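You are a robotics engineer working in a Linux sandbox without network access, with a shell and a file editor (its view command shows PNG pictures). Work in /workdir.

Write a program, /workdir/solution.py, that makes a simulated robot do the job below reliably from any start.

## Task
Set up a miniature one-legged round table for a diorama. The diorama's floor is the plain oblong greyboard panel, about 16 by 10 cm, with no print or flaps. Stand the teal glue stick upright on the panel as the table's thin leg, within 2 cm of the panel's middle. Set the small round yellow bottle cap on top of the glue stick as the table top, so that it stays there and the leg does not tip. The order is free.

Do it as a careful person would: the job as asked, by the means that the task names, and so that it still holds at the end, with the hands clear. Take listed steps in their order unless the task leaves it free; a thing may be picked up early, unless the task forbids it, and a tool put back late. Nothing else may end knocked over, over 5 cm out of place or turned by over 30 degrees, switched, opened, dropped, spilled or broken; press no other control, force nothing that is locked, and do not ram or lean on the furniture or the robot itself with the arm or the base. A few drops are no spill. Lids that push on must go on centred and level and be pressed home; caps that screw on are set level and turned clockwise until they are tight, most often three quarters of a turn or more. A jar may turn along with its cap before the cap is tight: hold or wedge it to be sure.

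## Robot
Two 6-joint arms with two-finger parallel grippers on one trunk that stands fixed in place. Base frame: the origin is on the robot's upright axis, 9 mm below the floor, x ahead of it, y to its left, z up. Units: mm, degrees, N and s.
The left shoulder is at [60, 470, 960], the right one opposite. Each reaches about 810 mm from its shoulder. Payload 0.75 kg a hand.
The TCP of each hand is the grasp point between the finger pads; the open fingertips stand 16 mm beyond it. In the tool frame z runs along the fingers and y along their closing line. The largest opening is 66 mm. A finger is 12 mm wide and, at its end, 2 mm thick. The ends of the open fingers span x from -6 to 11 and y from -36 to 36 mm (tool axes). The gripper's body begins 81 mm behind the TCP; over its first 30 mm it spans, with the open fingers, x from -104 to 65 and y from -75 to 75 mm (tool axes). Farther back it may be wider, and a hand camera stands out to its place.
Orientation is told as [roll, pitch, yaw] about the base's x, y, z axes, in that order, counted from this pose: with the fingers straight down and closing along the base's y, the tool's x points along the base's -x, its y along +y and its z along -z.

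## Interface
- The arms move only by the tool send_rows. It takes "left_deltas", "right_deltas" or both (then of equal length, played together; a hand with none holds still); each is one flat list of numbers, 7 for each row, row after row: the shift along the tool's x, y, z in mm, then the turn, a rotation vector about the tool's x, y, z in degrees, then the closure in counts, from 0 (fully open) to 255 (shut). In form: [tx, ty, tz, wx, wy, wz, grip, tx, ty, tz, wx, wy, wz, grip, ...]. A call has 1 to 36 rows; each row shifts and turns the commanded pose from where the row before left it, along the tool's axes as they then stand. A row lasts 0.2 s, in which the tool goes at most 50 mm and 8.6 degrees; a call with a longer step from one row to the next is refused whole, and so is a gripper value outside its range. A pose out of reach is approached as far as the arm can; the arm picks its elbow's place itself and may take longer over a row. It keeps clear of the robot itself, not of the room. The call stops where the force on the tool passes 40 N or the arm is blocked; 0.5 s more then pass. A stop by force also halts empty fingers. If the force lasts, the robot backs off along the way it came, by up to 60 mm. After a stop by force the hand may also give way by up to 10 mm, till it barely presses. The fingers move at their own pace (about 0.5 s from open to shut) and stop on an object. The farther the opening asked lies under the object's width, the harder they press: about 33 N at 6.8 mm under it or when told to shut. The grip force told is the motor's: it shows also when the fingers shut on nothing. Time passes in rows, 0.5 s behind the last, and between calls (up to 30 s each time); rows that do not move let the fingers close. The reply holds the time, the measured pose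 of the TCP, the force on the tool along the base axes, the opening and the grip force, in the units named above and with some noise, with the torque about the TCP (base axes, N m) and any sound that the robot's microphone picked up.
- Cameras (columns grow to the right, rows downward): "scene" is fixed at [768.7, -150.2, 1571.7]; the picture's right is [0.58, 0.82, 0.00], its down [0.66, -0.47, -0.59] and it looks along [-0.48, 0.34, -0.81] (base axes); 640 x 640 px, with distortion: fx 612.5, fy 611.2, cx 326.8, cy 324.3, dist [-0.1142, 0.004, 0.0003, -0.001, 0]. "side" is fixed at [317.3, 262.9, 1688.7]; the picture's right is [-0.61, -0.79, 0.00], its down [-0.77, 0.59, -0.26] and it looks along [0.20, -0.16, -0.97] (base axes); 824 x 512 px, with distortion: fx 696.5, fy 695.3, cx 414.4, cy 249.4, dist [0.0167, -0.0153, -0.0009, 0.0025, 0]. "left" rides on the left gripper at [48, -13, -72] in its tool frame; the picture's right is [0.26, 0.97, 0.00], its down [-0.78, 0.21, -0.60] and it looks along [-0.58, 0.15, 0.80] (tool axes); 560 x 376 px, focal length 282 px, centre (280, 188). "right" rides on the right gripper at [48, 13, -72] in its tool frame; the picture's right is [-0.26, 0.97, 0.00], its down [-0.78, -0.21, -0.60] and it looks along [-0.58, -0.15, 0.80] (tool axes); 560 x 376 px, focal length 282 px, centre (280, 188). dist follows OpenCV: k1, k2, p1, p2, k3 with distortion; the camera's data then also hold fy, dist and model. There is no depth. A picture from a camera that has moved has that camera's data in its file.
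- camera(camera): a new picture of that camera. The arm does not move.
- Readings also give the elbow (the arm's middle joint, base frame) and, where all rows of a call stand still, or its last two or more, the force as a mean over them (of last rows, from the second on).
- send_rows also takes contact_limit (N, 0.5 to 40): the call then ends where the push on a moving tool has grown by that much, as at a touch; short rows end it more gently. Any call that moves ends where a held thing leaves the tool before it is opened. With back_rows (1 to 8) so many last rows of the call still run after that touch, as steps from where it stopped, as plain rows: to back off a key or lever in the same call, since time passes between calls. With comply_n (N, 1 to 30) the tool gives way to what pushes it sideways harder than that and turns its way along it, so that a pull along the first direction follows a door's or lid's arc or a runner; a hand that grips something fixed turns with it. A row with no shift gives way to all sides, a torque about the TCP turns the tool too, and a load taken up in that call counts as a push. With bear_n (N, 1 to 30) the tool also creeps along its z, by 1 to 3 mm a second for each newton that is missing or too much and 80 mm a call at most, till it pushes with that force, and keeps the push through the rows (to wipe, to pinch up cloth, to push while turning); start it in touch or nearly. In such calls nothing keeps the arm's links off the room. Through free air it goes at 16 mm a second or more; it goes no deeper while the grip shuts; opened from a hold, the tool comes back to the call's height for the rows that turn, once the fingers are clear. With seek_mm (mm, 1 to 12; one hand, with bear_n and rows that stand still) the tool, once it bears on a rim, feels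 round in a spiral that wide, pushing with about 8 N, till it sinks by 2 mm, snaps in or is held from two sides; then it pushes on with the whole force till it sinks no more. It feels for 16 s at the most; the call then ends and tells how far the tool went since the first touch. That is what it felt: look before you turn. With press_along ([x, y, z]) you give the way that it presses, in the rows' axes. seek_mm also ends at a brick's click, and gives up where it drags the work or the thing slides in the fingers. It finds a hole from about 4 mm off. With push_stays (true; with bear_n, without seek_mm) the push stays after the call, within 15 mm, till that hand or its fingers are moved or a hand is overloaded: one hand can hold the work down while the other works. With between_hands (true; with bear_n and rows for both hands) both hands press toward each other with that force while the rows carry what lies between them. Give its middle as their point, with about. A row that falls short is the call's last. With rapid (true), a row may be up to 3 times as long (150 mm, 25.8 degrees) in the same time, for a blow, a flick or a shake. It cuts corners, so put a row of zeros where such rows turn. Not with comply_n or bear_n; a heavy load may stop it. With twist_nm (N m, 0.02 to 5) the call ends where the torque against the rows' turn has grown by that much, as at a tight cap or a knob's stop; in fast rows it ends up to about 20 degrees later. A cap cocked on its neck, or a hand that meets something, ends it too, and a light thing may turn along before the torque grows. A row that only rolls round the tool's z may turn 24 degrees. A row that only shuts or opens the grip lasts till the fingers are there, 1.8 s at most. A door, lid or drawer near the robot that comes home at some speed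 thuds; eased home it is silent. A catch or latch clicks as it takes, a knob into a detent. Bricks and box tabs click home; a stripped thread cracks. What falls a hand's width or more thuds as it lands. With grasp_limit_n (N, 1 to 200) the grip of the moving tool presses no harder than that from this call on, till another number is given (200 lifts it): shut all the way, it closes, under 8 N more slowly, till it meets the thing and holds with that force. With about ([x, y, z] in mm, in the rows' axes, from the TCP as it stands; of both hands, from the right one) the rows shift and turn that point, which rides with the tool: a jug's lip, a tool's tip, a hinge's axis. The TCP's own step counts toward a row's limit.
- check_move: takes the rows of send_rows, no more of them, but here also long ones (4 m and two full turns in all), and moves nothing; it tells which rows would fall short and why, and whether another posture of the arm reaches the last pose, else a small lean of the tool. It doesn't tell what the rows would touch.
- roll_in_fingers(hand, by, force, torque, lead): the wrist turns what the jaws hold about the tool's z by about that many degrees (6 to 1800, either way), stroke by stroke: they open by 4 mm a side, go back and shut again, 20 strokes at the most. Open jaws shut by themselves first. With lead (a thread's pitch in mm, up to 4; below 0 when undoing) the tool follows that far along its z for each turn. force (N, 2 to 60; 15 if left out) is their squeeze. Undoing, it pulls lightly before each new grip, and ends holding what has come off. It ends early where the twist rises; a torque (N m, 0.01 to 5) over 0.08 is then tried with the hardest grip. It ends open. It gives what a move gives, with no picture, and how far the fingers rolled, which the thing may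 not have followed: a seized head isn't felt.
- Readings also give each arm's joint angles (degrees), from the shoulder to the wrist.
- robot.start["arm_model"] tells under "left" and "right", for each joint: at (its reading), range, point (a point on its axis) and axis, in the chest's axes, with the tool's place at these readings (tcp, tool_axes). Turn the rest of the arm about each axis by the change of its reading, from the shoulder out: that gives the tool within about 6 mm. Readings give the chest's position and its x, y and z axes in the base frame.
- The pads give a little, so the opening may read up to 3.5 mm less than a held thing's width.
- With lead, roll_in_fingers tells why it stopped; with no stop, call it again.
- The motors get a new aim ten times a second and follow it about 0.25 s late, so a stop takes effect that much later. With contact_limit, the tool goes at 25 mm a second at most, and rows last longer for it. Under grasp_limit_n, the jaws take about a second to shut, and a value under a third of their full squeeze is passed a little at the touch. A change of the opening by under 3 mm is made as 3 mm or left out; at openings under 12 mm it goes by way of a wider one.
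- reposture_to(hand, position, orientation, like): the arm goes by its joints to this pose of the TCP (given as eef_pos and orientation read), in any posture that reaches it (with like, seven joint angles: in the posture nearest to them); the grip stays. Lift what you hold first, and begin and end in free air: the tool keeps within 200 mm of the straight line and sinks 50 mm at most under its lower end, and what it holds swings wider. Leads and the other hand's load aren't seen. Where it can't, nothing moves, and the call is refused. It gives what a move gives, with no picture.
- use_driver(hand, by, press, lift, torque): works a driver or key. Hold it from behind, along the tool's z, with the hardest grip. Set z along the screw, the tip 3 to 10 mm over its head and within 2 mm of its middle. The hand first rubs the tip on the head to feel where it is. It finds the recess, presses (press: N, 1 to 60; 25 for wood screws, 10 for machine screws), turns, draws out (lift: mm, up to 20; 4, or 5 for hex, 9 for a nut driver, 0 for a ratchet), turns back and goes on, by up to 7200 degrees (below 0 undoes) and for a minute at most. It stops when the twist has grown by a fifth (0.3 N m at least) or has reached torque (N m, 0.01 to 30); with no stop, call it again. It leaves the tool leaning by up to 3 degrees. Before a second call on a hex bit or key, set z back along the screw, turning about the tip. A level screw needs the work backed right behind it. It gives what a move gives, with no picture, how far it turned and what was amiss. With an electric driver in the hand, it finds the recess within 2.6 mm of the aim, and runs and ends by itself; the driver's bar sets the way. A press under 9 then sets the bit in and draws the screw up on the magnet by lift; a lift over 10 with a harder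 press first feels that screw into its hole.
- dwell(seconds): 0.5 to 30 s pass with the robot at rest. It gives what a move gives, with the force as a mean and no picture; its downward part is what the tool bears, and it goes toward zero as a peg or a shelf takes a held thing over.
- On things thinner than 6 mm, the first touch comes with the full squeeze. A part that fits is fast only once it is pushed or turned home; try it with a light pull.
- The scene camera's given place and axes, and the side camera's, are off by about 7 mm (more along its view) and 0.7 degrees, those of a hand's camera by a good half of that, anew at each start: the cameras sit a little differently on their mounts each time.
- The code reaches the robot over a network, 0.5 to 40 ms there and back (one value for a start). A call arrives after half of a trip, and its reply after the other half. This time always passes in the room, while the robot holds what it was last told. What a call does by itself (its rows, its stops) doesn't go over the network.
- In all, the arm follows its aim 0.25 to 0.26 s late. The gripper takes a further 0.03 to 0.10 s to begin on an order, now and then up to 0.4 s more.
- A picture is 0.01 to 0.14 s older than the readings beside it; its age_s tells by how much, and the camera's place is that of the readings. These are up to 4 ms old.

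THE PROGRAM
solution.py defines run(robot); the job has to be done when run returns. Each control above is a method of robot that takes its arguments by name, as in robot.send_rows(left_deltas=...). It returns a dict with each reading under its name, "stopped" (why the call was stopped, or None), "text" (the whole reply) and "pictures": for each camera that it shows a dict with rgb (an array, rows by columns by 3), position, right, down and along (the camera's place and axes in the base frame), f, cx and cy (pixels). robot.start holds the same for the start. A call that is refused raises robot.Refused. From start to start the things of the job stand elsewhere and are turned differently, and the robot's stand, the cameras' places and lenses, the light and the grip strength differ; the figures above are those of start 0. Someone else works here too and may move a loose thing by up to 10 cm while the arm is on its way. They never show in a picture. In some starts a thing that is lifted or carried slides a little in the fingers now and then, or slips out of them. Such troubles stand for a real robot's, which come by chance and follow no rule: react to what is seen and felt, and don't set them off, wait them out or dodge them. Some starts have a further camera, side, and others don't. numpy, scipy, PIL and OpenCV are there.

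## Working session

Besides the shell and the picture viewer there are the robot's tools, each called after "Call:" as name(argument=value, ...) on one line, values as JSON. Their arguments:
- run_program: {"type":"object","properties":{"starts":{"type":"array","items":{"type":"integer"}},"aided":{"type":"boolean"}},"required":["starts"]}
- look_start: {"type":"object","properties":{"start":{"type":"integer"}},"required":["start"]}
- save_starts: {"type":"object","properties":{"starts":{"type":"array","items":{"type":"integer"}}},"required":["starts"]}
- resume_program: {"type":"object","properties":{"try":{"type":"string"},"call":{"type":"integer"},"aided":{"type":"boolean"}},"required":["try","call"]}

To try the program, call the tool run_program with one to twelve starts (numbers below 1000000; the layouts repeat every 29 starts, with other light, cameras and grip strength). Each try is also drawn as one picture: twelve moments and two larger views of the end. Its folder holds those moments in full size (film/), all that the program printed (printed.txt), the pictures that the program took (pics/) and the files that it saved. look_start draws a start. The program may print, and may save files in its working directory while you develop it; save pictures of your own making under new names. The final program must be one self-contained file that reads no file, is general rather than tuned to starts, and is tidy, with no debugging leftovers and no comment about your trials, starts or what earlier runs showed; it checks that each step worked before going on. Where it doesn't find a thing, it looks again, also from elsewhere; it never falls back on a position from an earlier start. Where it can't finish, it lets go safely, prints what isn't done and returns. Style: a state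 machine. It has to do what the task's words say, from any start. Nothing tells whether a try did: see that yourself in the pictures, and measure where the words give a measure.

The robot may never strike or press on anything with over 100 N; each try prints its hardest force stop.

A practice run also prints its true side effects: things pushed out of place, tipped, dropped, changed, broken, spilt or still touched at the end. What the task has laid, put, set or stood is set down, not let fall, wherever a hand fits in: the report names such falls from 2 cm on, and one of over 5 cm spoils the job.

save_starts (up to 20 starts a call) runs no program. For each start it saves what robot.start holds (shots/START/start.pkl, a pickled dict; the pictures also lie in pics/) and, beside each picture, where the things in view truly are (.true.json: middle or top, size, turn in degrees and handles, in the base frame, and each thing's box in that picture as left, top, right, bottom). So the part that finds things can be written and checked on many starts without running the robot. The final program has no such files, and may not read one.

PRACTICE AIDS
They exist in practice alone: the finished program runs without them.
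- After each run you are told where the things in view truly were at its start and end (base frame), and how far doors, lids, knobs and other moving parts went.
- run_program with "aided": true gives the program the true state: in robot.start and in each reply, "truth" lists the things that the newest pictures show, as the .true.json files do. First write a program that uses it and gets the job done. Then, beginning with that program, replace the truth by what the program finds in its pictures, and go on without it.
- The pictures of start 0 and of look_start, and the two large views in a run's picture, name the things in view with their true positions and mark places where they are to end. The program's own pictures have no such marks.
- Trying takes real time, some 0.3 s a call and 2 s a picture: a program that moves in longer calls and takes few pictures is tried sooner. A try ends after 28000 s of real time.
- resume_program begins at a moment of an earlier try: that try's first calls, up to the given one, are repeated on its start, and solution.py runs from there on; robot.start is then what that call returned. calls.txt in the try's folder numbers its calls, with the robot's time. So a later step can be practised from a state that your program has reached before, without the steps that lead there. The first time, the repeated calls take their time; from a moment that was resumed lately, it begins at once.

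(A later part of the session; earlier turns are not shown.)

```bash
cd /workdir && cat dev/p6*.py
```

```text
# ------------------------------------------------------------------ the job

class State(Enum):
    BEGIN = auto()      # take in the first pictures and raise the hands
    SURVEY = auto()     # hands clear; find the panel, the stick and the cap
    DECIDE = auto()     # check what is done and plan the next errand
    APPROACH = auto()   # hover over the thing and measure it from close by
    GRASP = auto()      # take it and lift it
    CARRY = auto()      # bring it over its goal
    ALIGN = auto()      # see how it is held and where its goal is now
    SET_DOWN = auto()   # lower it onto the panel or the bench
    SEAT_CAP = auto()   # lower the cap over the stick's top
    RELEASE = auto()    # let go and draw back
    RECOVER = auto()    # get clear after a setback
    GIVE_UP = auto()    # let go safely and tell what is left
    END = auto()


class Job:
    """The state machine.  Each state's method gives the next state or raises a Setback."""

    # Where the hands look from: x, y of the left hand, height over the bench, inward yaw, lean.
    LOOKOUTS = ((290, 320, 310, 45, 17), (300, 170, 330, 0, 8), (340, 400, 330, 10, 15),
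                (400, 200, 300, 20, 10))
    USUAL_BENCH_HEIGHT = 800.0
    LEG_LEEWAY = 13.0       # from the panel's middle; the rest of the 2 cm is for measuring errors
    LEVEL_CAP = 12.0        # a cap that tilts more is caught on its rim
    CARRY_GAP = 28.0        # under a held thing that hovers over its goal
    MOST_ERRANDS = 14
    MOST_SETBACKS = 12
    MOST_CARRIES = 8        # within one errand
    MOST_BALKS = 7          # of the cap's rim on the stick, within one errand

    def __init__(self, robot):
        self.robot = robot
        self.arms = {side: Arm(robot, side) for side in ("left", "right")}
        self.cameras = [name for name in ("scene", "left", "right", "side") if name in robot.start["pictures"]]
        self.bench = Bench(self.USUAL_BENCH_HEIGHT)
        self.things = {kind: Cylinder(kind, np.zeros(3), UP, kind.radius, kind.height) for kind in (STICK, CAP)}
        self.views = []         # the pictures since the last survey began
        self.sidelong = []      # the holding hand's view of the stick past the cap
        self.panel = self.clutter = self.errand = None
        self.held = None        # the thing in the fingers, in the tool frame
        self.failures = []
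        self.errands = self.setbacks = self.carries = self.balks = 0
        self.left_to_do = "the glue stick is not on the panel, and the cap is not on the stick"

    def run(self):
        steps = {State.BEGIN: self.begin, State.SURVEY: self.survey, State.DECIDE: self.decide,
                 State.APPROACH: self.approach, State.GRASP: self.grasp, State.CARRY: self.carry_over,
                 State.ALIGN: self.align, State.SET_DOWN: self.set_down, State.SEAT_CAP: self.seat_cap,
                 State.RELEASE: self.release, State.RECOVER: self.recover, State.GIVE_UP: self.give_up}
        state = State.BEGIN
        while state is not State.END:
            dbg(state.name, '%.0f s' % time.process_time()); TAG[0] = state.name  #DBG
            try:
                state = steps[state]()
            except (Setback, self.robot.Refused) as trouble:
                print("Setback in %s: %s" % (state.name, trouble))
                self.setbacks += 1
                state = State.RECOVER if self.setbacks <= self.MOST_SETBACKS else State.GIVE_UP

    # ---- helpers

    def take_in(self, name, reply):
        view = View(name, reply["pictures"][name])
        self.bench.add(view, np.eye(4) if view.fixed else self.arms[name].note_view(view))
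        for arm in self.arms.values():
            arm.correct_offsets()
        note_shot(self, view, reply)  #DBG
        return view

    def look(self, *names):
        """New views of these cameras, as far as their true poses could be found."""
        views = [self.take_in(name, self.robot.camera(camera=name)) for name in names]
        views = [view for view in views if view.tied]
        self.views += views
        return views

    def look_all(self):
        """New views of all cameras, that of the working hand first."""
        return self.look(*sorted(self.cameras, key=lambda name: name != self.errand.arm.side))

    def planner(self, moving=None):
        bystanders = [thing for kind, thing in self.things.items() if kind is not moving]
        return Planner(list(self.arms.values()), self.clutter, bystanders, self.failures)

    def take_lookout(self, arm, lookout):
        x, y, height, yaw, lean = lookout
        sign = 1 if arm.side == "left" else -1
        position, yaw = np.array([x, sign * y, self.bench.height + height]), -sign * yaw
        if self.panel and lookout is self.LOOKOUTS[0]:
            yaw = bearing(self.panel.middle - position)
        goal = make_pose(position, hand_axes(yaw, lean))
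        if length((goal - arm.pose)[:3, 3]) > 25 or length(turn_of(goal @ inverse(arm.pose))) > 8:
            arm.move(*(self.planner().route(arm, goal) if self.clutter else arm.sweep_to(goal)))

    def cap_on(self, stick):
        """The cap if it is seen on this stick's top, else None."""
        if not stick or stick.lying:
            return None
        cap = replace(self.things[CAP], middle=stick.top, axis=UP).fit_perched(self.views)
        return cap if cap.borne_out(self.views) and length(cap.middle - stick.top) < 15 else None

    def find_things(self):
        """The stick and the cap; None for one that is not found."""
        stick = self.things[STICK]
        cap = self.panel and self.cap_on(stick)
        if cap:     # then little of the stick's teal end is left to see
            return stick.stood_at(stick.foot).fit_resting(self.views), cap
        stick = find_cylinder(stick, self.views, self.bench.height)
        return stick, self.cap_on(stick) or find_cylinder(self.things[CAP], self.views, self.bench.height)

    def onto_panel(self, thing, panel):
        """A thing that was taken to rest on the bench, raised if the panel is under it."""
        if thing.lowest > self.bench.height + 1 or not panel.covers(thing.middle):
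            return thing
        return replace(thing, middle=thing.middle + UP * Panel.THICKNESS).fit_resting(self.views)

    def stick_goal(self):
        return self.things[STICK].stood_at(self.panel.middle)

    def cap_goal(self):
        """The cap with its rim level with the stick's top."""
        return self.things[CAP].stood_at(self.things[STICK].top)

    def pick_pose(self):
        thing = self.things[self.errand.thing.kind]
        return grip_pose(thing, swing_between(self.errand.thing.axis, thing.axis) @ self.errand.axes)

    def place_pose(self):
        """The pose nearest to the hand's own that has the held thing at its goal."""
        axes, goal = self.errand.arm.pose[:3, :3], self.errand.goal
        axes = swing_between(axes @ self.held.axis, goal.axis) @ axes
        return make_pose(goal.middle - axes @ self.held.middle, axes)

    def holding(self):
        return self.held is not None and -5 < self.errand.arm.gap - 2 * self.held.radius < 3.5

    def check_grip(self):
        if not self.holding():
            raise Setback("the %s is not in the fingers" % self.errand.thing.kind.name)

    def measure_held(self, views, bumped=False):
        """See how the thing sits in the fingers; gives how far it has slid there."""
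        self.check_grip()
        before, pose = self.held, self.errand.arm.pose
        self.held = before.moved(pose).fit_held(views, pose[:3, :3], bumped).moved(inverse(pose))
        dbg('   held', self.held.middle, self.held.axis * 57.3, 'tilt', self.held.moved(pose).tilt, np.array([self.held.moved(pose).support(v) for v in views]), 'gap', self.errand.arm.gap, versus(self.held.moved(pose)))  #DBG
        return length(self.held.middle - before.middle)

    def purchase(self):
        """How far the fingertips reach down past the held thing's top."""
        corners = np.array([[PAD[0] + side, 0, TIP_BEYOND_TCP] for side in (-6, 6)])
        return ((self.held.top - corners) @ self.held.axis).max()

    # ---- states

    def begin(self):
        for name in self.cameras:
            self.take_in(name, self.robot.start)
        for arm in self.arms.values():
            arm.rise_afresh(max(self.bench.height + self.LOOKOUTS[0][2] - arm.pose[2, 3], 0) + 10)
        return State.SURVEY

    def survey(self):
        self.views = []
        for lookout in self.LOOKOUTS:
            for arm in self.arms.values():
                self.take_lookout(arm, lookout)
            if not self.look(*self.cameras):
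                continue
            stick, cap = self.find_things()
            panel = stick and cap and find_panel(self.views, self.bench.height, [stick, cap], self.panel)
            if stick and cap and lookout is self.LOOKOUTS[-1]:
                panel = panel or self.panel     # nothing shows that it has moved
            dbg('  stick', versus(stick, self.views), '\n  cap', versus(cap, self.views))  #DBG
            if panel:
                stick, cap = (self.onto_panel(thing, panel) for thing in (stick, cap))
                self.things, self.panel = {STICK: stick, CAP: cap}, panel
                self.clutter = Clutter(self.views, self.bench.height, panel)
                self.clutter.clear_away(stick)
                self.clutter.clear_away(cap)
                return State.DECIDE
        self.left_to_do = "the table is not set up: the panel, the stick and the cap were not all found"
        return State.GIVE_UP

    def decide(self):
        stick, cap = self.things[STICK], self.things[CAP]
        off_middle = length((stick.middle - self.panel.middle)[:2])
        leg_stands = not stick.lying and off_middle < self.LEG_LEEWAY
        cap_is_up = cap.lowest > self.bench.height + stick.height / 2
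        cap_sits = (cap_is_up and length((cap.middle - stick.middle)[:2]) < stick.radius / 2
                    and (cap.tilt < self.LEVEL_CAP or cap.middle[2] < stick.top[2] - 2.5))
        dbg('  verdict', off_middle, cap.middle - stick.top, cap.tilt)  #DBG
        if leg_stands and cap_sits:
            print("Done: the stick stands %.0f mm from the panel's middle with the cap on top." % off_middle)
            return State.END
        self.left_to_do = ("the cap is not set level on the stick" if leg_stands else
                           "the stick does not stand at the panel's middle with the cap on it")
        self.errands += 1
        if self.errands > self.MOST_ERRANDS:
            return State.GIVE_UP
        for arm in self.arms.values():
            self.take_lookout(arm, self.LOOKOUTS[0])
        self.errand, self.carries, self.balks = None, 0, 0
        if leg_stands or cap_is_up:
            self.errand = self.planner(CAP).plan(cap, self.cap_goal() if leg_stands else None)
        else:
            self.errand = self.planner(STICK).plan(stick, self.stick_goal())
        return State.APPROACH

    def approach(self):
        arm, kind = self.errand.arm, self.errand.thing.kind
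        if not arm.mount_shift.any():       # the fingertips have yet to be seen against the bench
            self.take_lookout(arm, self.LOOKOUTS[-1])
            self.look(arm.side)
        for rise in (Planner.HOVER, 28.0):
            goal = backed_off(self.pick_pose(), rise)
            arm.move(*(self.planner().route(arm, goal) if rise == Planner.HOVER else [goal]))
            close = self.look(arm.side)
            thing = self.things[kind]
            if thing.lowest > self.bench.height + 20:
                thing = thing.fit_perched(self.views)
            else:
                thing = thing.fit_resting(self.views, reach=6)
            dbg('  close', versus(thing, self.views))  #DBG
            if thing.evidence(close) < 0.25:
                raise Setback("the %s is not seen where it was" % kind.name)
            self.things[kind] = thing
        return State.GRASP

    def grasp(self):
        arm, kind = self.errand.arm, self.errand.thing.kind
        pose, thing = self.pick_pose(), self.things[kind]
        arm.aim_gap(2 * thing.radius + FINGER_PLAY)
        arm.move(backed_off(pose, 10), step=8)
        arm.move(pose, step=4)
        arm.set_gap(0, kind.grip_force)
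        dbg('   gripped', arm.gap, (arm.pose - pose)[:3, 3])  #DBG
        thing = replace(thing, size_doubt=0.004).fit(self.look(arm.side), 4 * np.eye(3), [], 10.0)
        self.things[kind], self.held = thing, thing.moved(inverse(arm.pose))
        dbg('   in hand', self.held.middle, versus(thing, self.views[-1:]))  #DBG
        self.check_grip()
        arm.move(shifted(arm.pose, UP * self.CARRY_GAP), step=8)
        self.check_grip()
        return State.CARRY

    def carry_over(self):
        arm, planner = self.errand.arm, self.planner(self.held.kind)
        self.carries += 1
        if self.carries > self.MOST_CARRIES:
            return State.GIVE_UP
        goal = planner.place_pose(arm, self.held, self.errand.goal)
        if goal is None:
            return self.put_aside()
        goal = shifted(goal, UP * self.CARRY_GAP)
        if self.errand.final and self.held.kind is CAP:     # keep aside, or the cap hides the stick
            picture_down = (goal @ arm.mount)[:3, 1] * [1, 1, 0]
            goal = shifted(goal, 38 * picture_down * length(picture_down) ** 2)
        arm.move(*planner.route(arm, shifted(goal, UP * 10), self.held), goal, step=15)
        return State.ALIGN

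    def align(self):
        views, goal = self.look_all(), self.errand.goal
        slid = self.measure_held(views)
        if self.errand.final and self.held.kind is STICK:
            stick = self.held.moved(self.errand.arm.pose)
            self.panel = find_panel(views, self.bench.height, [stick], self.panel) or self.panel
            goal = self.stick_goal()
        elif self.errand.final:
            stick = self.things[STICK].fit_resting(views)
            if stick.evidence(views) < 0.6:
                stick = find_cylinder(stick, views, stick.lowest)
            if not stick or stick.lying or length((stick.middle - self.panel.middle)[:2]) > self.LEG_LEEWAY + 4:
                return self.put_aside()
            self.things[STICK] = stick
            self.sidelong = [view for view in views if view.name == self.errand.arm.side]
            dbg('  stick', versus(stick, views))  #DBG
            goal = self.cap_goal()
        moved = length(goal.middle - self.errand.goal.middle)
        self.errand = replace(self.errand, goal=goal)
        if max(moved, slid) > 10:
            return State.CARRY
        return State.SEAT_CAP if self.errand.final and self.held.kind is CAP else State.SET_DOWN

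    def put_aside(self):
        """Change the errand: the held thing goes to the nearest free place on the bench."""
        goal = self.planner(self.held.kind).parking_place(self.errand.arm, self.held)
        if goal is None:
            return State.GIVE_UP
        self.errand = replace(self.errand, goal=goal, final=False)
        return State.CARRY

    def set_down(self):
        arm = self.errand.arm
        arm.move(shifted(self.place_pose(), UP * 9), step=6)
        if self.measure_held(self.look(arm.side)) > 6:
            return State.CARRY
        pose = self.place_pose()
        arm.move(shifted(pose, UP * 2.5), step=3)
        arm.lower(self.held.middle, self.errand.goal.middle[2] - 4)
        dbg('   set', (arm.pose - pose)[:3, 3])  #DBG
        return State.RELEASE

    def seat_cap(self):
        arm, pose = self.errand.arm, self.place_pose()
        arm.move(shifted(pose, UP * 18), shifted(pose, UP * 10), step=5)
        views = self.look_all()
        slid = self.measure_held(views)
        stick = self.things[STICK] = self.things[STICK].fit_resting(self.sidelong + views, reach=5)
        dbg('  stick', versus(stick, self.sidelong + views), 'cap-stick', self.held.moved(arm.pose).middle - stick.middle, 'true', true_offset())  #DBG
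        self.errand = replace(self.errand, goal=self.cap_goal())
        if slid > 6 or stick.evidence(views) < 0.2:
            return State.CARRY
        aim = stick.top + heading(137.5 * self.balks) * 0.4 * np.sqrt(self.balks)
        for height in (3.5, -5.0):
            arm.line_up(self.held.foot, aim)
            arm.lower(self.held.foot, aim[2] + height)
        dbg('  tap', carry(arm.pose, self.held.foot) - stick.top, 'purchase', self.purchase(), 'q', arm.joints.round())  #DBG
        self.measure_held(self.look(arm.side), bumped=True)
        cap = self.held.moved(arm.pose)
        dbg('  seated', cap.foot - stick.top, cap.tilt, 'true', true_offset())  #DBG
        if cap.foot[2] + cap.radius * length(cap.axis[:2]) < stick.top[2] - 2:
            return State.RELEASE
        self.balks += 1
        return State.SEAT_CAP if self.balks < self.MOST_BALKS and self.purchase() > 3 else State.RELEASE

    def release(self):
        arm = self.errand.arm
        thing = self.things[self.held.kind] = self.held.moved(arm.pose)
        arm.set_gap(2 * thing.radius + FINGER_PLAY if thing.lying else FULL_GAP)
        if arm.gap < 2 * thing.radius + 8:
            raise Setback("the fingers did not open")
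        self.held = None
        arm.move(backed_off(arm.pose, Planner.HOVER), step=10)
        arm.aim_gap(FULL_GAP)
        return State.SURVEY

    def recover(self):
        if self.holding():
            self.errand.arm.rise_afresh(25)
            return State.CARRY
        self.held = None
        if self.errand:
            self.failures.append(self.errand)
        for arm in self.arms.values():
            arm.set_gap(FULL_GAP)
            arm.rise_afresh(max(self.bench.height + 170 - arm.pose[2, 3], 5))
        return State.SURVEY

    def give_up(self):
        with contextlib.suppress(Setback, self.robot.Refused):
            if self.holding():
                arm, planner = self.errand.arm, self.planner(self.held.kind)
                pose = planner.place_pose(arm, self.held, planner.parking_place(arm, self.held) or self.errand.thing)
                pose = self.pick_pose() if pose is None else pose
                arm.move(*planner.route(arm, shifted(pose, UP * 20), self.held), pose, step=8)
        for arm in self.arms.values():
            with contextlib.suppress(Setback, self.robot.Refused):
                arm.set_gap(FULL_GAP)
                arm.rise_afresh(max(self.bench.height + 200 - arm.pose[2, 3], 5))
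        print("Not done: %s." % self.left_to_do)
        return State.END


def run(robot):
    return debug_run(Job(robot))  #DBG
    Job(robot).run()
```

```bash
cd /workdir && cat dev/lib.py dev/plan.py dev/show.py dev/d.sh dev/sum.py dev/ed.py dev/pan.py dev/pan2.py dev/pm.py dev/tr.py
```

```text
import glob,sys,time,pickle,json
sys.path.insert(0,'/workdir/dev')
from tr import *; from mont import mont
for f in ['/workdir/dev/p0_head.py','/workdir/dev/dbg.py']+sorted(glob.glob('/workdir/dev/p[1-9]*.py')): exec(compile(open(f).read(),f,'exec'))
np.set_printoptions(precision=1,suppress=True,linewidth=170)
cv2.setNumThreads(1)
def load(run):
    L=pickle.load(open(glob.glob(f'/workdir/runs/{run}/log.pkl')[-1],'rb')); V=[]
    for n,p,pose,tied,t in L['shots']:
        v=View(n,p); v.pose,v.tied,v.truth,v.raw=pose,tied,t,p['rgb']; V.append(v)
    return L,V
from mk import *
import lib
for s in map(int,sys.argv[1:]):
    B=bench(s,('scene','left','right','side')); V=[v for v in B.views if v.tied]; S=start(s); T=truth(s)
    J=Job(type('R',(),{'start':S})); J.bench=B; J.views=V
    for n,a in J.arms.items():
        a.note_view(View(n,S['pictures'][n])); sg=1 if n=='left' else -1
        a.joints=a.kinematics.joints(make_pose([290,sg*320,1110],hand_axes(-sg*45,17)))
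    st=find_cylinder(J.things[STICK],V,B.height); cap=J.find_cap(st); P=T['greyboard panel']
    J.panel=Panel(np.r_[P['centre'][:2],B.height+2],P['yaw'],np.array([80,45]),1); J.things={STICK:st,CAP:cap}
    C=J.clutter=Clutter(V,B.height,J.panel); C.clear_away(st); C.clear_away(cap)
    C.heights[C.heights>200]=0
    lib.LINES.clear(); t=time.time(); o=[]
    for K,goal in ((STICK,J.stick_goal),(CAP,J.cap_goal)):
        for i in range(3):
            p=J.planner(K); e=p.plan(J.things[K],goal()); g=grip_pose(e.thing,e.axes); a=e.arm
            q2=a.joints_for(p.place_pose(a,e.thing.moved(inverse(g)),e.goal))
            o.append(lib.LINES[-1].split(' to ')[0][7:]+f" q{a.joints_for(g)[2:].astype(int)}{q2[2:].astype(int)}"+('' if e.final else f' RELAY({lib.LINES[-2].split()[1]}) {e.goal.middle[:2]} {e.goal.axis}'))
            J.things[K]=e.goal
            if e.final: break
    print(s,'L' if st.lying else 'S',' | '.join(o),'%.1fs'%(time.time()-t),flush=True)
from lib import *
def draw(v,bodies=(),crop=None,scale=1):
    im=cv2.resize(v.raw[...,::-1].copy(),None,fx=scale,fy=scale,interpolation=cv2.INTER_CUBIC)
    for c,col in (('teal',(0,0,255)),('yellow',(255,0,255))):
        for p in v.outlines[c]: cv2.circle(im,np.intp((p+.5)*scale),0 if scale<3 else 1,col,-1)
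    for b in bodies:
        ring=ROUND@across(b.axis)*b.radius
        for part in {0,b.kind.colour_from,1}:
            cv2.polylines(im,[np.int32((v.project(b.at(part)+ring)+.5)*scale)],True,(0,255,0),1)
    if crop is not None:
        c=np.intp(v.project(np.array(crop[0],float))*scale); r=crop[1]*scale
        im=cv2.getRectSubPix(im,(2*r,2*r),tuple(map(float,c)))
    return im
def body(v,n):
    t=v.truth['truth'][n]; return t and np.array(t['centre'])
if __name__=='__main__':
    L,V=load(sys.argv[1]); idx=list(map(int,sys.argv[2:]))
    print([(i,v.name,v.truth['tag'][:3]) for i,v in enumerate(V) if not v.fixed and v.truth['tag']!='SURVEY'])
    cv2.imwrite('/workdir/v/a.png',mont([draw(V[i]) for i in idx],3,560,376,[f"{i} {V[i].name} {V[i].truth['tag']}" for i in idx]))
# usage: d.sh run 'regex' [sed range]
grep -E "$2" /workdir/runs/$1/debug.txt | sed -n "${3:-1,\$}p" | sed 's/\.0\b//g; s/, / /g; s/^  */ /'
import sys,glob,re,pickle,numpy as np
for d in sorted(glob.glob('/workdir/runs/%s*'%sys.argv[1])):
    try: T=open(d+'/debug.txt').read().split('\n')
    except OSError: continue
    o=[]
    for l in T:
        w=l.split()
        if not w: continue
        l=re.sub(r'\.0\b','',l).replace(', ',' ')
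        if w[0]=='plan': m=re.match(r'\s*plan \w+ (\w+) (\S+) (\w+) (\S+).* (\w+)$',l); o.append(f"\n    {m[1]} {m[3][0]}{m[4]} c{m[2]}{'' if m[5]=='True' else ' relay'}:")
        elif w[0]=='panel': o.append('p'+w[-1])
        elif w[0]=='held': m=re.search(r'tilt (\S+) \[(\S*?)[ \]].*?(?:true tilt (\d+).*)?$',l); o.append(f"t{m[1]}/{m[3] or ''}({m[2]})")
        elif w[0]=='gripped': o.append('G'+w[1])
        elif w[0]=='set': o.append(l.strip())
        elif w[0]=='tap': m=re.search(r'(\[.*?\]) purchase (\S+) q \[\S+ \S+ (\S+)',l); o.append(f"TAP{m[1]}g{m[2]}b{m[3]}")
        elif w[0] in('RECOVER','GIVE_UP','STOP','REFUSED'): o.append(w[0])
        elif w[0]=='view' and w[3]=='False' and int(w[1])>3: o.append('untied'+w[1])
        elif w[0]=='verdict': v=l
    print(d.split('/')[-1],' '.join(o),v)
def sub(f,a,b):
    f='/workdir/dev/'+f if not f.startswith('/') else f
    import glob; f=glob.glob(f+'*')[0] if not f.endswith('.py') else f
    s=open(f).read(); assert s.count(a)==1,(f,a,s.count(a)); open(f,'w').write(s.replace(a,b))
from mk import *
import lib
lib.dbg=lambda *a:0
def sets(kind):
    if kind=='survey':
        for f in sorted(glob.glob('/workdir/runs/008_*/log.pkl')):
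            L,V=load(f.split('/')[3]); s=int(f.split('start')[1][:2]); yield s,V[4:],L['height'],truth(s%29)['greyboard panel']
            yield s,V[4:7],L['height'],truth(s%29)['greyboard panel']
    else:
        for s in range(*map(int,kind.split('-'))):
            B=bench(s,('scene','left','right','side')); yield s,[v for v in B.views if v.tied],B.height,truth(s)['greyboard panel']
if __name__=='__main__':
  for s,V,h,T in sets(sys.argv[1]):
    t=time.time()
    lib.HIDE=None; p=find_panel(V,h,[],None); t=time.time()-t
    lib.HIDE=np.array(T['centre']); q=find_panel(V,h,[],None)
    print(s,len(V),(p.middle-T['centre'])[:2],(p.yaw-T['yaw']+90)%180-90,p.half*2-T['size'][:2],'%.2f  other %.2f'%(p.merit,q.merit),q.middle[:2].round(),'%.1fs'%t)
from pan import *
R=[]
for s,V,h,T in sets(sys.argv[1]):
    lib.HIDE=None; p=find_panel(V,h,[],None)
    lib.HIDE=np.array(T['centre']); q=find_panel(V,h,[],None)
    R.append('%d:%.2f/%.2f%s'%(s,p.merit,q.merit,'' if length((p.middle-T['centre'])[:2])<8 else ' WRONG'))
print(' '.join(R))
from show import *
import lib
ims=[]
for run,a in (('009_start58',16),('009_start58',11),('009_start67',None)):
    L,V=load(run)
    if a is None: a=[i for i,v in enumerate(V) if v.truth['tag']=='SET_DOWN'][-1]+1
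    W=V[a:a+4]; h=L['height']; c=body(W[-1],'greyboard panel'); t=W[-1].truth['truth']['glue stick']
    st=Cylinder(STICK,body(W[-1],'glue stick')+[0,0,h+1-c[2]],UP,12.8,t['size'][2])
    g=level_grid(c[:2]-130,c[:2]+130,2.,h+1); m=surface_maps(W,g,2.,[st])
    ims+=[np.uint8(np.repeat(m[...,:1]*12000,3,2).clip(0,255)), np.uint8((128+127*m[...,1:4]).clip(0,255)),np.uint8((128+127*m[...,4:7]).clip(0,255))]
    p=find_panel(W,h,[st],None); print(p.middle-c,p.merit)
cv2.imwrite('../v/a.png',mont(ims,6,300,300))
import json,glob,pickle,numpy as np
def truth(s):
    T={}
    for f in sorted(glob.glob(f'/workdir/shots/{s}/pics/*.true.json')):
        for t in json.load(open(f))['things']:
            if 'size' in t: T.setdefault(t['name'],t)
    return T
def start(s): return pickle.load(open(f'/workdir/shots/{s}/start.pkl','rb'))
if __name__=='__main__':
    for s in range(40):
        T=truth(s); S=start(s)
        print(s, list(S['pictures']), S['left_eef_pos'],S['right_eef_pos'], S['pictures']['scene']['position'],S['pictures']['scene']['rgb'].shape)
        for n in ['glue stick','greyboard panel','lid']:
            t=T.get(n)
            print('    ',n, t and (t['centre'],t['size'],t['yaw'],t['tilt'],t['foot_top_z']))
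        print('     ',[n for n in T if n not in ['glue stick','greyboard panel','lid']])
```

```bash
cd /workdir && ls runs/021_start95 && grep -v "creep\|lower\|mount" runs/021_start95/debug.txt | cut -c1-260 | head -190
```

```text
calls.txt
debug.txt
film
film.png
log.pkl
pics
printed.txt
solution.py
BEGIN 1 s
   view 0 scene False [] 800.0 
   view 1 left True [(0, 221, 236)] 813.8 [0.2, -0.6, 0.4, -1.3, -1.1, -0.7]
   view 2 right True [(0, 133, 171), (1, 11, 11)] 813.3 [1.1, -0.4, 0.6, 0.5, -0.8, 0.5]
SURVEY 3 s
   move left [290.0, 320.0, 1121.0] miss [1.2, -0.3, 2.1] [-0.1, -0.1, 0.1] F 12.4 q [-30.0, -13.0, 91.0, -3.0, 86.0, 16.0]
   move right [290.0, -320.0, 1121.0] miss [-0.5, -0.4, -2.0] [-0.2, 0.2, 0.0] F 13.3 q [29.0, -14.0, 94.0, 4.0, 85.0, -15.0]
   view 5 left True [(4, 224, 232), (1, 194, 200), (3, 164, 175)] 810.5 [-0.4, -0.5, 0.3, -1.2, -1.0, -1.5]
   view 6 right True [(3, 370, 455), (0, 346, 404), (2, 220, 244)] 810.3 [1.6, -0.1, 0.0, 0.0, -0.8, 0.9]
  panel [443.4, -170.7] 25 [154.0, 94.0] merit 1.04
  stick [499.0, 78.9, 821.4] tilt 90.0 d 22.4 h 92.1 sup [0.9, 0.7, 0.1, 1.0] ERR [-4.0, -1.1, 4.4] true tilt 90 [23.0, 23.0, 92.0] 
  cap [469.9, -321.3, 816.3] tilt 0.0 d 29.7 h 12.2 sup [0.9, 0.0, 0.9, 0.9] ERR [-3.1, 4.7, 4.3] true tilt 0 [32.0, 32.0, 13.0]
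DECIDE 9 s
  verdict 255.8 [-69.4, -422.6, -5.1] 0.0
   route lift 0 0 0
   move left [290.0, 320.0, 1120.3] miss [0.1, -0.8, -0.4] [-0.1, 0.1, 0.1] F 4.7 q [-24.0, -11.0, 91.0, -12.0, 90.0, 49.0]
  direct inf None
  plan glue stick 48.7 left -120.0 1.6 to [430.0, 0.0, 821.4] [0.5, -0.9, 0.0] False
APPROACH 10 s
   route lift 0 0 0
   move left [467.7, 77.0, 902.0] miss [1.1, -1.5, 1.4] [-0.3, -0.1, -0.1] F 19.3 q [-53.0, 49.0, 58.0, 33.0, 64.0, 84.0]
   view 8 left True [(7, 136, 156), (0, 134, 149), (1, 210, 228)] 809.9 [-0.2, -1.2, 1.6, -1.2, -1.0, -1.7]
  close [498.9, 78.9, 821.1] tilt 90.0 d 21.7 h 92.7 sup [0.8, 0.7, 0.1, 1.0, 1.0] ERR [-4.1, -1.1, 4.1] true tilt 90 [23.0, 23.0, 92.0]
   move left [492.8, 82.4, 859.9] miss [1.2, 0.5, 1.4] [-0.2, 0.2, 0.1] F 18.9 q [-51.0, 55.0, 56.0, 34.0, 59.0, 84.0]
   view 9 left True [(8, 284, 317), (7, 77, 82), (1, 132, 142), (0, 76, 80)] 809.6 [-0.3, -1.3, 1.8, -1.1, -1.1, -1.8]
  close [498.7, 78.9, 821.0] tilt 90.0 d 21.6 h 92.9 sup [0.8, 0.7, 0.1, 1.0, 1.0, 1.0] ERR [-4.3, -1.1, 4.0] true tilt 90 [23.0, 23.0, 92.0]
GRASP 11 s
   move left [503.4, 84.9, 841.9] miss [-0.8, 0.3, 1.1] [-0.3, 0.1, 0.2] F 18.8 q [-50.0, 57.0, 55.0, 35.0, 57.0, 83.0]
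   move left [509.4, 86.2, 831.9] miss [0.4, -0.9, 0.3] [-0.1, 0.1, -0.1] F 20.3 q [-49.0, 59.0, 53.0, 35.0, 57.0, 84.0]
   gripped 21.3 [0.7, -0.2, 0.7]
   view 10 left True [(8, 125, 136), (9, 151, 169), (3, 30, 32), (0, 35, 36)] 809.4 [-0.3, -1.4, 2.0, -1.0, -1.2, -1.9]
   in hand [-17.5, 0.3, 3.1] [499.2, 77.9, 821.4] tilt 90.0 d 21.6 h 92.9 sup [0.8] ERR [-4.8, -1.1, 4.4] true tilt 90 [23.0, 23.0, 92.0]
   move left [509.9, 86.6, 860.6] miss [-0.7, -0.9, 0.3] [-0.1, 0.3, -0.1] F 8.2 q [-49.0, 57.0, 52.0, 33.0, 60.0, 86.0]
CARRY 12 s
   route lift 95.6 95.3 0.0
   move left [437.1, -11.5, 860.9] miss [-2.3, 0.3, -0.7] [0.1, 0.4, -0.1] F 6.3 q [-50.0, 52.0, 61.0, -7.0, 38.0, -164.0]
ALIGN 12 s
   view 11 left True [(7, 40, 44), (1, 49, 55), (8, 75, 75), (4, 38, 38)] 809.6 [-0.3, -1.2, 1.4, -0.9, -1.2, -1.5]
   view 13 right True [(6, 560, 578), (7, 365, 450), (4, 331, 393)] 809.5 [1.5, -0.3, 0.2, 0.1, -0.8, 0.8]
   refit [12.1, 11.3]
   held [-17.7, 0.0, 3.2] [49.6, 0.2, 28.8] tilt 90.0 [0.7, 0.8, 0.7, 0.4] gap 21.3 [429.7, -1.1, 849.6] tilt 90.0 d 21.6 h 92.9 sup [] ERR [-3.3, 0.9, 4.6] true tilt 90 [23.0, 23.0, 92.0]
SET_DOWN 14 s
   move left [436.9, -11.8, 842.1] miss [-0.4, 0.9, -1.8] [0.2, 0.2, -0.1] F 5.9 q [-50.0, 54.0, 62.0, -7.0, 36.0, -164.0]
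   view 15 left True [(11, 118, 124), (7, 32, 32), (1, 42, 43), (0, 27, 28)] 809.6 [-0.3, -1.3, 1.6, -0.8, -1.4, -1.5]
   refit [7.4, 6.6]
   held [-17.5, 0.3, 3.0] [49.6, 0.2, 28.8] tilt 90.2 [0.7] gap 21.3 [429.1, 0.7, 829.0] tilt 90.2 d 21.6 h 92.9 sup [] ERR [-3.9, 1.7, 4.0] true tilt 90 [23.0, 23.0, 92.0]
   move left [437.1, -11.6, 835.4] miss [-0.6, -0.1, -1.4] [0.1, 0.2, 0.1] F 7.4 q [-50.0, 55.0, 62.0, -7.0, 35.0, -164.0]
   set [-0.1, -0.1, 0.4]
RELEASE 14 s
   move left [416.9, 22.6, 903.1] miss [-0.0, 0.4, 0.0] [-0.1, 0.1, -0.1] F 18.7 q [-49.0, 42.0, 71.0, -7.0, 39.0, -163.0]
SURVEY 14 s
   route lift 8.8 0.0 0.0
   move left [290.0, 320.0, 1119.6] miss [-1.8, 0.5, -0.8] [0.0, -0.1, 0.3] F 7.4 q [-24.0, -11.0, 91.0, -12.0, 90.0, 49.0]
   view 17 left True [(5, 267, 284), (16, 261, 274), (1, 190, 205), (7, 193, 232)] 809.6 [-0.5, -0.7, 0.6, -1.2, -1.0, -1.5]
   view 18 right True [(6, 544, 574), (7, 376, 450), (16, 358, 409)] 809.5 [1.4, -0.2, 0.1, 0.1, -0.7, 0.6]
  panel [442.5, -171.2] 25 [156.0, 94.0] merit 1.53
  stick [430.8, 0.0, 820.4] tilt 90.0 d 21.6 h 92.9 sup [0.7, 0.2, 0.7, 0.8] ERR [-4.2, 1.0, 2.4] true tilt 90 [23.0, 23.0, 92.0] 
  cap [469.7, -321.7, 815.5] tilt 0.0 d 29.8 h 12.0 sup [0.9, 0.7, 0.9, 0.9] ERR [-3.3, 4.3, 3.5] true tilt 0 [32.0, 32.0, 13.0]
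DECIDE 21 s
  verdict 171.2 [16.0, -281.3, -4.8] 0.0
  direct 3.9 ('right', np.float64(-52.5))
  plan glue stick 3.9 right -52.5 3.0 to [443.4, -170.7, 858.7] [0.0, 0.0, 1.0] True
APPROACH 21 s
   route lift 0 0 0
   move right [457.0, -74.3, 903.4] miss [-2.0, 0.0, -1.0] [-0.1, -0.2, 0.3] F 20.3 q [31.0, 49.0, 61.0, 41.0, 65.0, -108.0]
   view 20 right True [(1, 161, 165), (7, 86, 91), (4, 115, 119)] 809.5 [0.6, -1.6, 2.1, 0.7, -2.1, -0.8]
  close [431.6, 0.5, 820.4] tilt 90.0 d 21.7 h 92.9 sup [0.7, 0.2, 0.7, 0.9, 1.0] ERR [-3.4, 1.5, 2.4] true tilt 90 [23.0, 23.0, 92.0]
   move right [447.5, -41.9, 861.4] miss [-0.2, 1.3, 0.1] [-0.1, -0.3, 0.1] F 18.3 q [36.0, 56.0, 57.0, 42.0, 61.0, -106.0]
   view 21 right True [(20, 168, 184), (1, 78, 81), (7, 59, 62), (0, 65, 68)] 809.5 [0.6, -1.6, 2.2, 0.8, -2.1, -0.9]
  close [431.5, 0.6, 820.4] tilt 90.0 d 21.8 h 93.0 sup [0.7, 0.2, 0.7, 0.9, 1.0, 1.0] ERR [-3.5, 1.6, 2.4] true tilt 90 [23.0, 23.0, 92.0]
GRASP 23 s
   move right [443.5, -28.0, 843.4] miss [-0.5, -0.1, 1.4] [-0.4, -0.4, 0.1] F 18.9 q [37.0, 58.0, 56.0, 42.0, 59.0, -105.0]
   move right [441.3, -20.3, 833.4] miss [2.2, 2.7, -0.5] [0.1, -0.6, 0.3] F 20.7 q [38.0, 61.0, 54.0, 43.0, 58.0, -106.0]
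   gripped 21.6 [1.5, 2.7, -0.9]
   view 22 right True [(20, 99, 106), (8, 56, 62), (21, 83, 88), (7, 15, 17)] 809.5 [0.6, -1.8, 2.4, 0.8, -2.1, -0.9]
   in hand [-9.7, -0.8, 22.5] [434.3, 2.2, 821.2] tilt 90.0 d 21.8 h 93.0 sup [0.9] ERR [-4.7, 1.2, 4.2] true tilt 90 [23.0, 23.0, 92.0]
   move right [442.3, -17.9, 860.8] miss [0.4, -0.3, -2.3] [-0.2, -0.0, 0.3] F 8.8 q [38.0, 59.0, 53.0, 41.0, 61.0, -103.0]
CARRY 23 s
   route lift 8.6 0.0 0.0
   move right [433.8, -163.5, 908.1] miss [0.9, 1.1, -0.2] [0.2, 0.1, 0.2] F 5.3 q [58.0, 47.0, 71.0, -54.0, 81.0, -62.0]
ALIGN 23 s
   view 23 right True [(19, 103, 142), (12, 96, 135), (6, 91, 120)] 809.5 [0.7, -0.8, 0.7, 0.9, -0.6, -0.3]
   view 25 left True [(17, 538, 548), (16, 259, 266), (1, 198, 210), (19, 209, 229)] 809.5 [-0.5, -0.8, 0.6, -1.2, -1.0, -1.6]
   refit [8.9, 8.1]
   held [-9.8, -0.2, 22.9] [45.5, 0.5, -34.8] tilt 0.5 [0.7, 0.7, -0.4, 0.6] gap 21.6 [444.8, -167.9, 887.0] tilt 0.5 d 21.8 h 93.0 sup [] ERR [-3.2, 2.1, 3.0] true tilt 1 [23.0, 23.0, 92.0]
  panel [796.0, 285.0] 0 [152.0, 98.0] merit 1.19
CARRY 28 s
CARRY 28 s
   route lift 0 0 0
   move right [370.7, -112.2, 905.8] miss [-0.0, 0.4, 0.2] [0.5, 0.4, -0.2] F 5.9 q [67.0, 49.0, 67.0, -49.0, 87.0, -59.0]
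ALIGN 28 s
   view 27 right True [(7, 111, 136), (4, 106, 124), (18, 90, 117)] 809.5 [0.7, -0.6, 0.5, 0.8, -0.6, -0.2]
   view 29 left True [(17, 544, 552), (16, 254, 267), (1, 204, 216), (19, 211, 240)] 809.5 [-0.5, -0.8, 0.6, -1.2, -0.9, -1.6]
   refit [6.8, 6.1]
   held [-9.7, 0.1, 20.7] [45.5, 0.5, -34.8] tilt 0.7 [0.7, 0.3, -0.9, 0.6] gap 21.6 [379.1, -118.1, 885.3] tilt 0.7 d 21.8 h 93.0 sup [] ERR [-3.9, 2.9, 3.3] true tilt 1 [23.0, 23.0, 92.0]
SET_DOWN 30 s
   move right [372.1, -113.0, 885.3] miss [-1.6, 1.3, -0.5] [0.1, 0.3, 0.1] F 5.4 q [67.0, 51.0, 68.0, -50.0, 86.0, -57.0]
   view 31 right True [(27, 221, 238), (19, 78, 99), (0, 74, 89)] 809.5 [0.7, -0.7, 0.5, 0.9, -0.7, -0.2]
   refit [7.0, 6.2]
   held [-9.5, 0.0, 20.3] [45.5, 0.5, -34.8] tilt 0.4 [0.7] gap 21.6 [378.1, -118.2, 864.9] tilt 0.4 d 21.8 h 93.0 sup [] ERR [-4.9, 2.8, 3.9] true tilt 1 [23.0, 23.0, 92.0]
   move right [372.2, -113.2, 878.4] miss [-0.7, 1.8, -0.4] [0.1, 0.4, 0.3] F 5.6 q [67.0, 52.0, 68.0, -50.0, 85.0, -57.0]
   set [-0.4, -0.4, -0.1]
RELEASE 31 s
   move right [315.2, -65.2, 945.7] miss [0.3, 1.0, -0.6] [0.2, 0.5, 0.1] F 20.6 q [74.0, 52.0, 55.0, -47.0, 100.0, -62.0]
SURVEY 31 s
   route lift 0 0 0
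   move left [290.0, 320.0, 1119.5] miss [0.6, -0.4, 0.1] [-0.2, 0.0, 0.0] F 13.3 q [-40.0, -12.0, 92.0, 11.0, 87.0, -34.0]
   route lift 0 0 0
   move right [290.0, -320.0, 1119.5] miss [1.2, -0.3, -1.2] [-0.1, 0.0, 0.2] F 13.9 q [28.0, -13.0, 93.0, 5.0, 85.0, -21.0]
   view 33 left True [(5, 370, 405), (24, 186, 191), (1, 169, 174), (26, 127, 131)] 809.5 [-0.6, -0.7, 0.5, -1.0, -0.8, -1.8]
   view 34 right True [(3, 330, 410), (6, 434, 466), (28, 359, 401)] 809.5 [1.4, -0.3, 0.1, 0.1, -0.7, 0.7]
  panel [444.1, -174.8] 25 [156.0, 86.0] merit 1.18
  stick [381.2, -121.2, 855.9] tilt 0.0 d 21.8 h 92.7 sup [0.6, 0.0, 0.9, 0.8] ERR [-2.8, 1.8, 3.9] true tilt 0 [23.0, 23.0, 92.0] 
  cap [469.8, -321.7, 815.6] tilt 0.0 d 29.9 h 12.0 sup [0.9, 0.0, 0.9, 0.9] ERR [-3.2, 4.3, 3.6] true tilt 0 [32.0, 32.0, 13.0]
DECIDE 37 s
  verdict 82.6 [88.5, -200.5, -86.6] 0.0
   route lift 0 0 0
   move left [290.0, 320.0, 1119.5] miss [0.8, -0.4, -1.2] [0.4, 0.3, 0.2] F 9.1 q [-24.0, -11.0, 91.0, -11.0, 89.0, 49.0]
  direct 0.0 ('right', np.float64(0.0))
  plan glue stick 0.0 right 0.0 0.0 to [444.1, -174.8, 857.9] [0.0, 0.0, 1.0] True
APPROACH 38 s
   route lift 0 0 0
   move right [382.8, -119.3, 954.3] miss [0.6, 0.1, 2.0] [-0.1, -0.2, 0.3] F 19.3 q [46.0, 37.0, 63.0, -0.0, 81.0, -4.0]
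   view 36 right True [(7, 219, 232), (28, 268, 293), (34, 239, 266)] 809.5 [0.6, -0.5, 0.3, 0.7, -0.6, -0.2]
  close [381.0, -121.2, 855.7] tilt 0.0 d 21.8 h 92.3 sup [0.6, 0.0, 0.9, 0.8, 0.5] ERR [-3.0, 1.8, 3.7] true tilt 0 [23.0, 23.0, 92.0]
   move right [382.6, -119.3, 912.1] miss [0.7, 0.7, -0.6] [0.1, 0.0, 0.1] F 6.5 q [47.0, 39.0, 68.0, -1.0, 73.0, -3.0]
   view 37 right True [(36, 452, 505), (7, 180, 191), (0, 225, 247)] 809.5 [0.6, -0.6, 0.2, 0.7, -0.5, -0.2]
  close [380.9, -121.2, 855.5] tilt 0.0 d 21.8 h 92.0 sup [0.6, 0.0, 0.9, 0.8, 0.5, 0.7] ERR [-3.1, 1.8, 3.5] true tilt 0 [23.0, 23.0, 92.0]
GRASP 40 s
   move right [382.5, -119.3, 893.9] miss [0.9, 1.1, 0.3] [0.2, -0.2, 0.0] F 6.5 q [47.0, 40.0, 70.0, -1.0, 70.0, -2.0]
   move right [382.5, -119.3, 883.9] miss [0.2, 0.5, 0.9] [0.2, -0.2, 0.1] F 6.2 q [47.0, 41.0, 71.0, -1.0, 69.0, -2.0]
   gripped 21.9 [-0.8, 0.3, 0.7]
   view 38 right True [(36, 167, 184), (37, 223, 251), (7, 72, 90), (28, 68, 85)] 809.5 [0.6, -0.5, 0.2, 0.7, -0.5, -0.1]
   in hand [2.8, -0.3, 29.0] [380.1, -121.1, 855.5] tilt 0.0 d 21.8 h 92.0 sup [0.5] ERR [-3.9, 1.9, 3.5] true tilt 0 [23.0, 23.0, 92.0]
   move right [381.7, -118.8, 912.5] miss [0.4, -0.2, 0.5] [0.0, 0.0, 0.1] F 9.5 q [47.0, 39.0, 68.0, -1.0, 74.0, -3.0]
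CARRY 41 s
   route lift 0 0 0
   move right [446.1, -172.8, 914.8] miss [2.0, -0.8, -0.6] [0.0, -0.1, -0.1] F 6.3 q [37.0, 41.0, 64.0, -1.0, 75.0, -2.0]
ALIGN 41 s
   view 39 right True [(30, 116, 128), (36, 158, 175), (28, 109, 119)] 809.5 [0.6, -0.6, 0.5, 0.7, -0.6, -0.1]
   view 41 left True [(17, 447, 540), (33, 224, 233), (32, 272, 279), (35, 221, 250)] 809.5 [-0.6, -0.8, 0.7, -1.2, -1.0, -1.6]
   refit [7.5, 6.7]
   held [2.7, -0.1, 29.8] [0.0, 0.0, -57.3] tilt 0.1 [0.6, 0.2, 0.2, 0.2] gap 21.9 [445.4, -176.2, 883.8] tilt 0.1 d 21.8 h 92.0 sup [] ERR [-3.6, 2.8, 2.8] true tilt 1 [23.0, 23.0, 92.0]
  panel [796.0, 285.0] 0 [152.0, 98.0] merit 1.08
CARRY 45 s
CARRY 45 s
   route lift 0 0 0
   move right [431.7, -57.9, 913.4] miss [-0.1, 0.2, -0.3] [0.0, 0.1, 0.1] F 6.6 q [47.0, 57.0, 35.0, -1.0, 88.0, -2.0]
ALIGN 45 s
   view 43 right True [(35, 59, 74), (32, 74, 91), (36, 120, 143)] 809.5 [0.5, -1.0, 1.1, 0.7, -0.9, -0.2]
   view 45 left True [(41, 557, 565), (33, 224, 233), (32, 267, 275), (42, 218, 232)] 809.5 [-0.6, -0.8, 0.7, -1.2, -1.0, -1.6]
   refit [4.0, 3.2]
   held [2.2, -0.0, 29.8] [0.0, 0.0, -57.3] tilt 0.1 [0.5, 0.0, 0.1, -0.4] gap 21.9 [430.1, -60.6, 883.2] tilt 0.1 d 21.8 h 92.0 sup [] ERR [-3.9, 1.4, 3.2] true tilt 0 [23.0, 23.0, 92.0]
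SET_DOWN 47 s
   move right [431.4, -58.3, 894.4] miss [0.4, -1.4, 0.9] [-0.2, 0.0, 0.1] F 6.7 q [47.0, 58.0, 38.0, -1.0, 85.0, -2.0]
   view 47 right True [(43, 226, 253), (35, 56, 72), (24, 69, 84)] 809.5 [0.5, -0.9, 0.9, 0.7, -0.8, -0.2]
   refit [4.4, 3.6]
   held [2.6, 0.1, 29.5] [0.0, 0.0, -57.3] tilt 0.2 [0.4] gap 21.9 [430.2, -61.6, 866.1] tilt 0.2 d 21.8 h 92.0 sup [] ERR [-3.8, 1.4, 3.1] true tilt 0 [23.0, 23.0, 92.0]
   move right [431.8, -58.0, 887.5] miss [-1.9, -0.3, 1.2] [-0.1, 0.0, -0.0] F 5.7 q [48.0, 58.0, 39.0, -1.0, 84.0, -2.0]
   set [-1.8, -0.3, -0.1]
RELEASE 48 s
   move right [430.6, -57.5, 954.8] miss [-0.4, 0.6, -1.1] [-0.0, 0.1, 0.2] F 28.2 q [48.0, 58.0, 26.0, -1.0, 97.0, -2.0]
SURVEY 48 s
   route lift 0 0 0
   move left [290.0, 320.0, 1119.5] miss [-0.6, -1.3, 0.7] [-0.2, -0.0, 0.1] F 12.9 q [-40.0, -12.0, 92.0, 11.0, 87.0, -35.0]
   route lift 0 0 0
   move right [290.0, -320.0, 1119.5] miss [1.0, 0.7, -1.1] [-0.2, 0.3, -0.1] F 13.4 q [28.0, -13.0, 93.0, 5.0, 85.0, -21.0]
   view 49 left True [(33, 649, 684), (40, 188, 192), (45, 237, 243), (35, 132, 134)] 809.5 [-0.5, -0.7, 0.4, -1.1, -0.8, -1.7]
   view 50 right True [(7, 322, 405), (6, 418, 457), (28, 341, 390)] 809.5 [1.4, -0.2, 0.1, 0.1, -0.8, 0.7]
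  panel [444.7, -175.2] 24 [154.0, 86.0] merit 1.06
  stick [429.2, -60.2, 855.4] tilt 0.0 d 21.8 h 91.7 sup [1.0, 0.0, 1.0, 0.7] ERR [-2.8, 1.8, 3.4] true tilt 0 [23.0, 23.0, 92.0] 
  cap [469.8, -321.7, 815.6] tilt 0.0 d 29.8 h 12.1 sup [0.9, 0.0, 0.9, 0.9] ERR [-3.2, 4.3, 3.6] true tilt 0 [32.0, 32.0, 13.0]
DECIDE 54 s
  verdict 116.0 [40.5, -261.5, -85.7] 0.0
   route lift 0 0 0
   move left [290.0, 320.0, 1119.5] miss [0.1, 0.5, -0.3] [0.3, 0.2, 0.2] F 9.1 q [-23.0, -11.0, 91.0, -11.0, 90.0, 49.0]
  direct 0.2 ('right', np.float64(15.0))
  plan glue stick 0.2 right 15.0 0.1 to [444.7, -175.2, 857.4] [0.0, 0.0, 1.0] True
APPROACH 54 s
   route lift 0 0 0
   move right [417.2, -74.5, 954.0] miss [-0.5, 1.6, 0.5] [-0.1, -0.0, -0.0] F 19.9 q [47.0, 38.0, 63.0, 0.0, 65.0, -3.0]
   view 52 right True [(30, 141, 157), (32, 172, 197), (36, 274, 319)] 809.5 [0.5, -0.6, 0.4, 0.6, -0.6, -0.1]
  close [429.1, -60.3, 855.3] tilt 0.0 d 21.9 h 91.5 sup [1.0, 0.0, 1.0, 0.7, 1.0] ERR [-2.9, 1.7, 3.3] true tilt 0 [23.0, 23.0, 92.0]
   move right [424.3, -66.0, 911.8] miss [-0.3, 2.0, 0.4] [0.2, -0.0, 0.0] F 6.9 q [47.0, 43.0, 63.0, 0.0, 60.0, -2.0]
   view 53 right True [(52, 299, 335), (35, 102, 115), (43, 163, 180), (32, 144, 165)] 809.5 [0.6, -0.7, 0.4, 0.5, -0.5, -0.0]
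  close [429.0, -60.3, 855.2] tilt 0.0 d 21.9 h 91.4 sup [1.0, 0.0, 1.0, 0.7, 1.0, 1.0] ERR [-3.0, 1.7, 3.2] true tilt 0 [23.0, 23.0, 92.0]
GRASP 56 s
   move right [427.3, -62.3, 893.8] miss [0.4, -0.1, 1.0] [-0.0, -0.2, -0.1] F 6.2 q [47.0, 45.0, 64.0, -0.0, 57.0, -2.0]
   move right [429.1, -60.2, 883.8] miss [-0.5, -0.6, 0.5] [-0.1, 0.0, -0.1] F 9.7 q [47.0, 46.0, 64.0, 0.0, 56.0, -2.0]
   gripped 21.6 [0.1, 0.1, 2.2]
```

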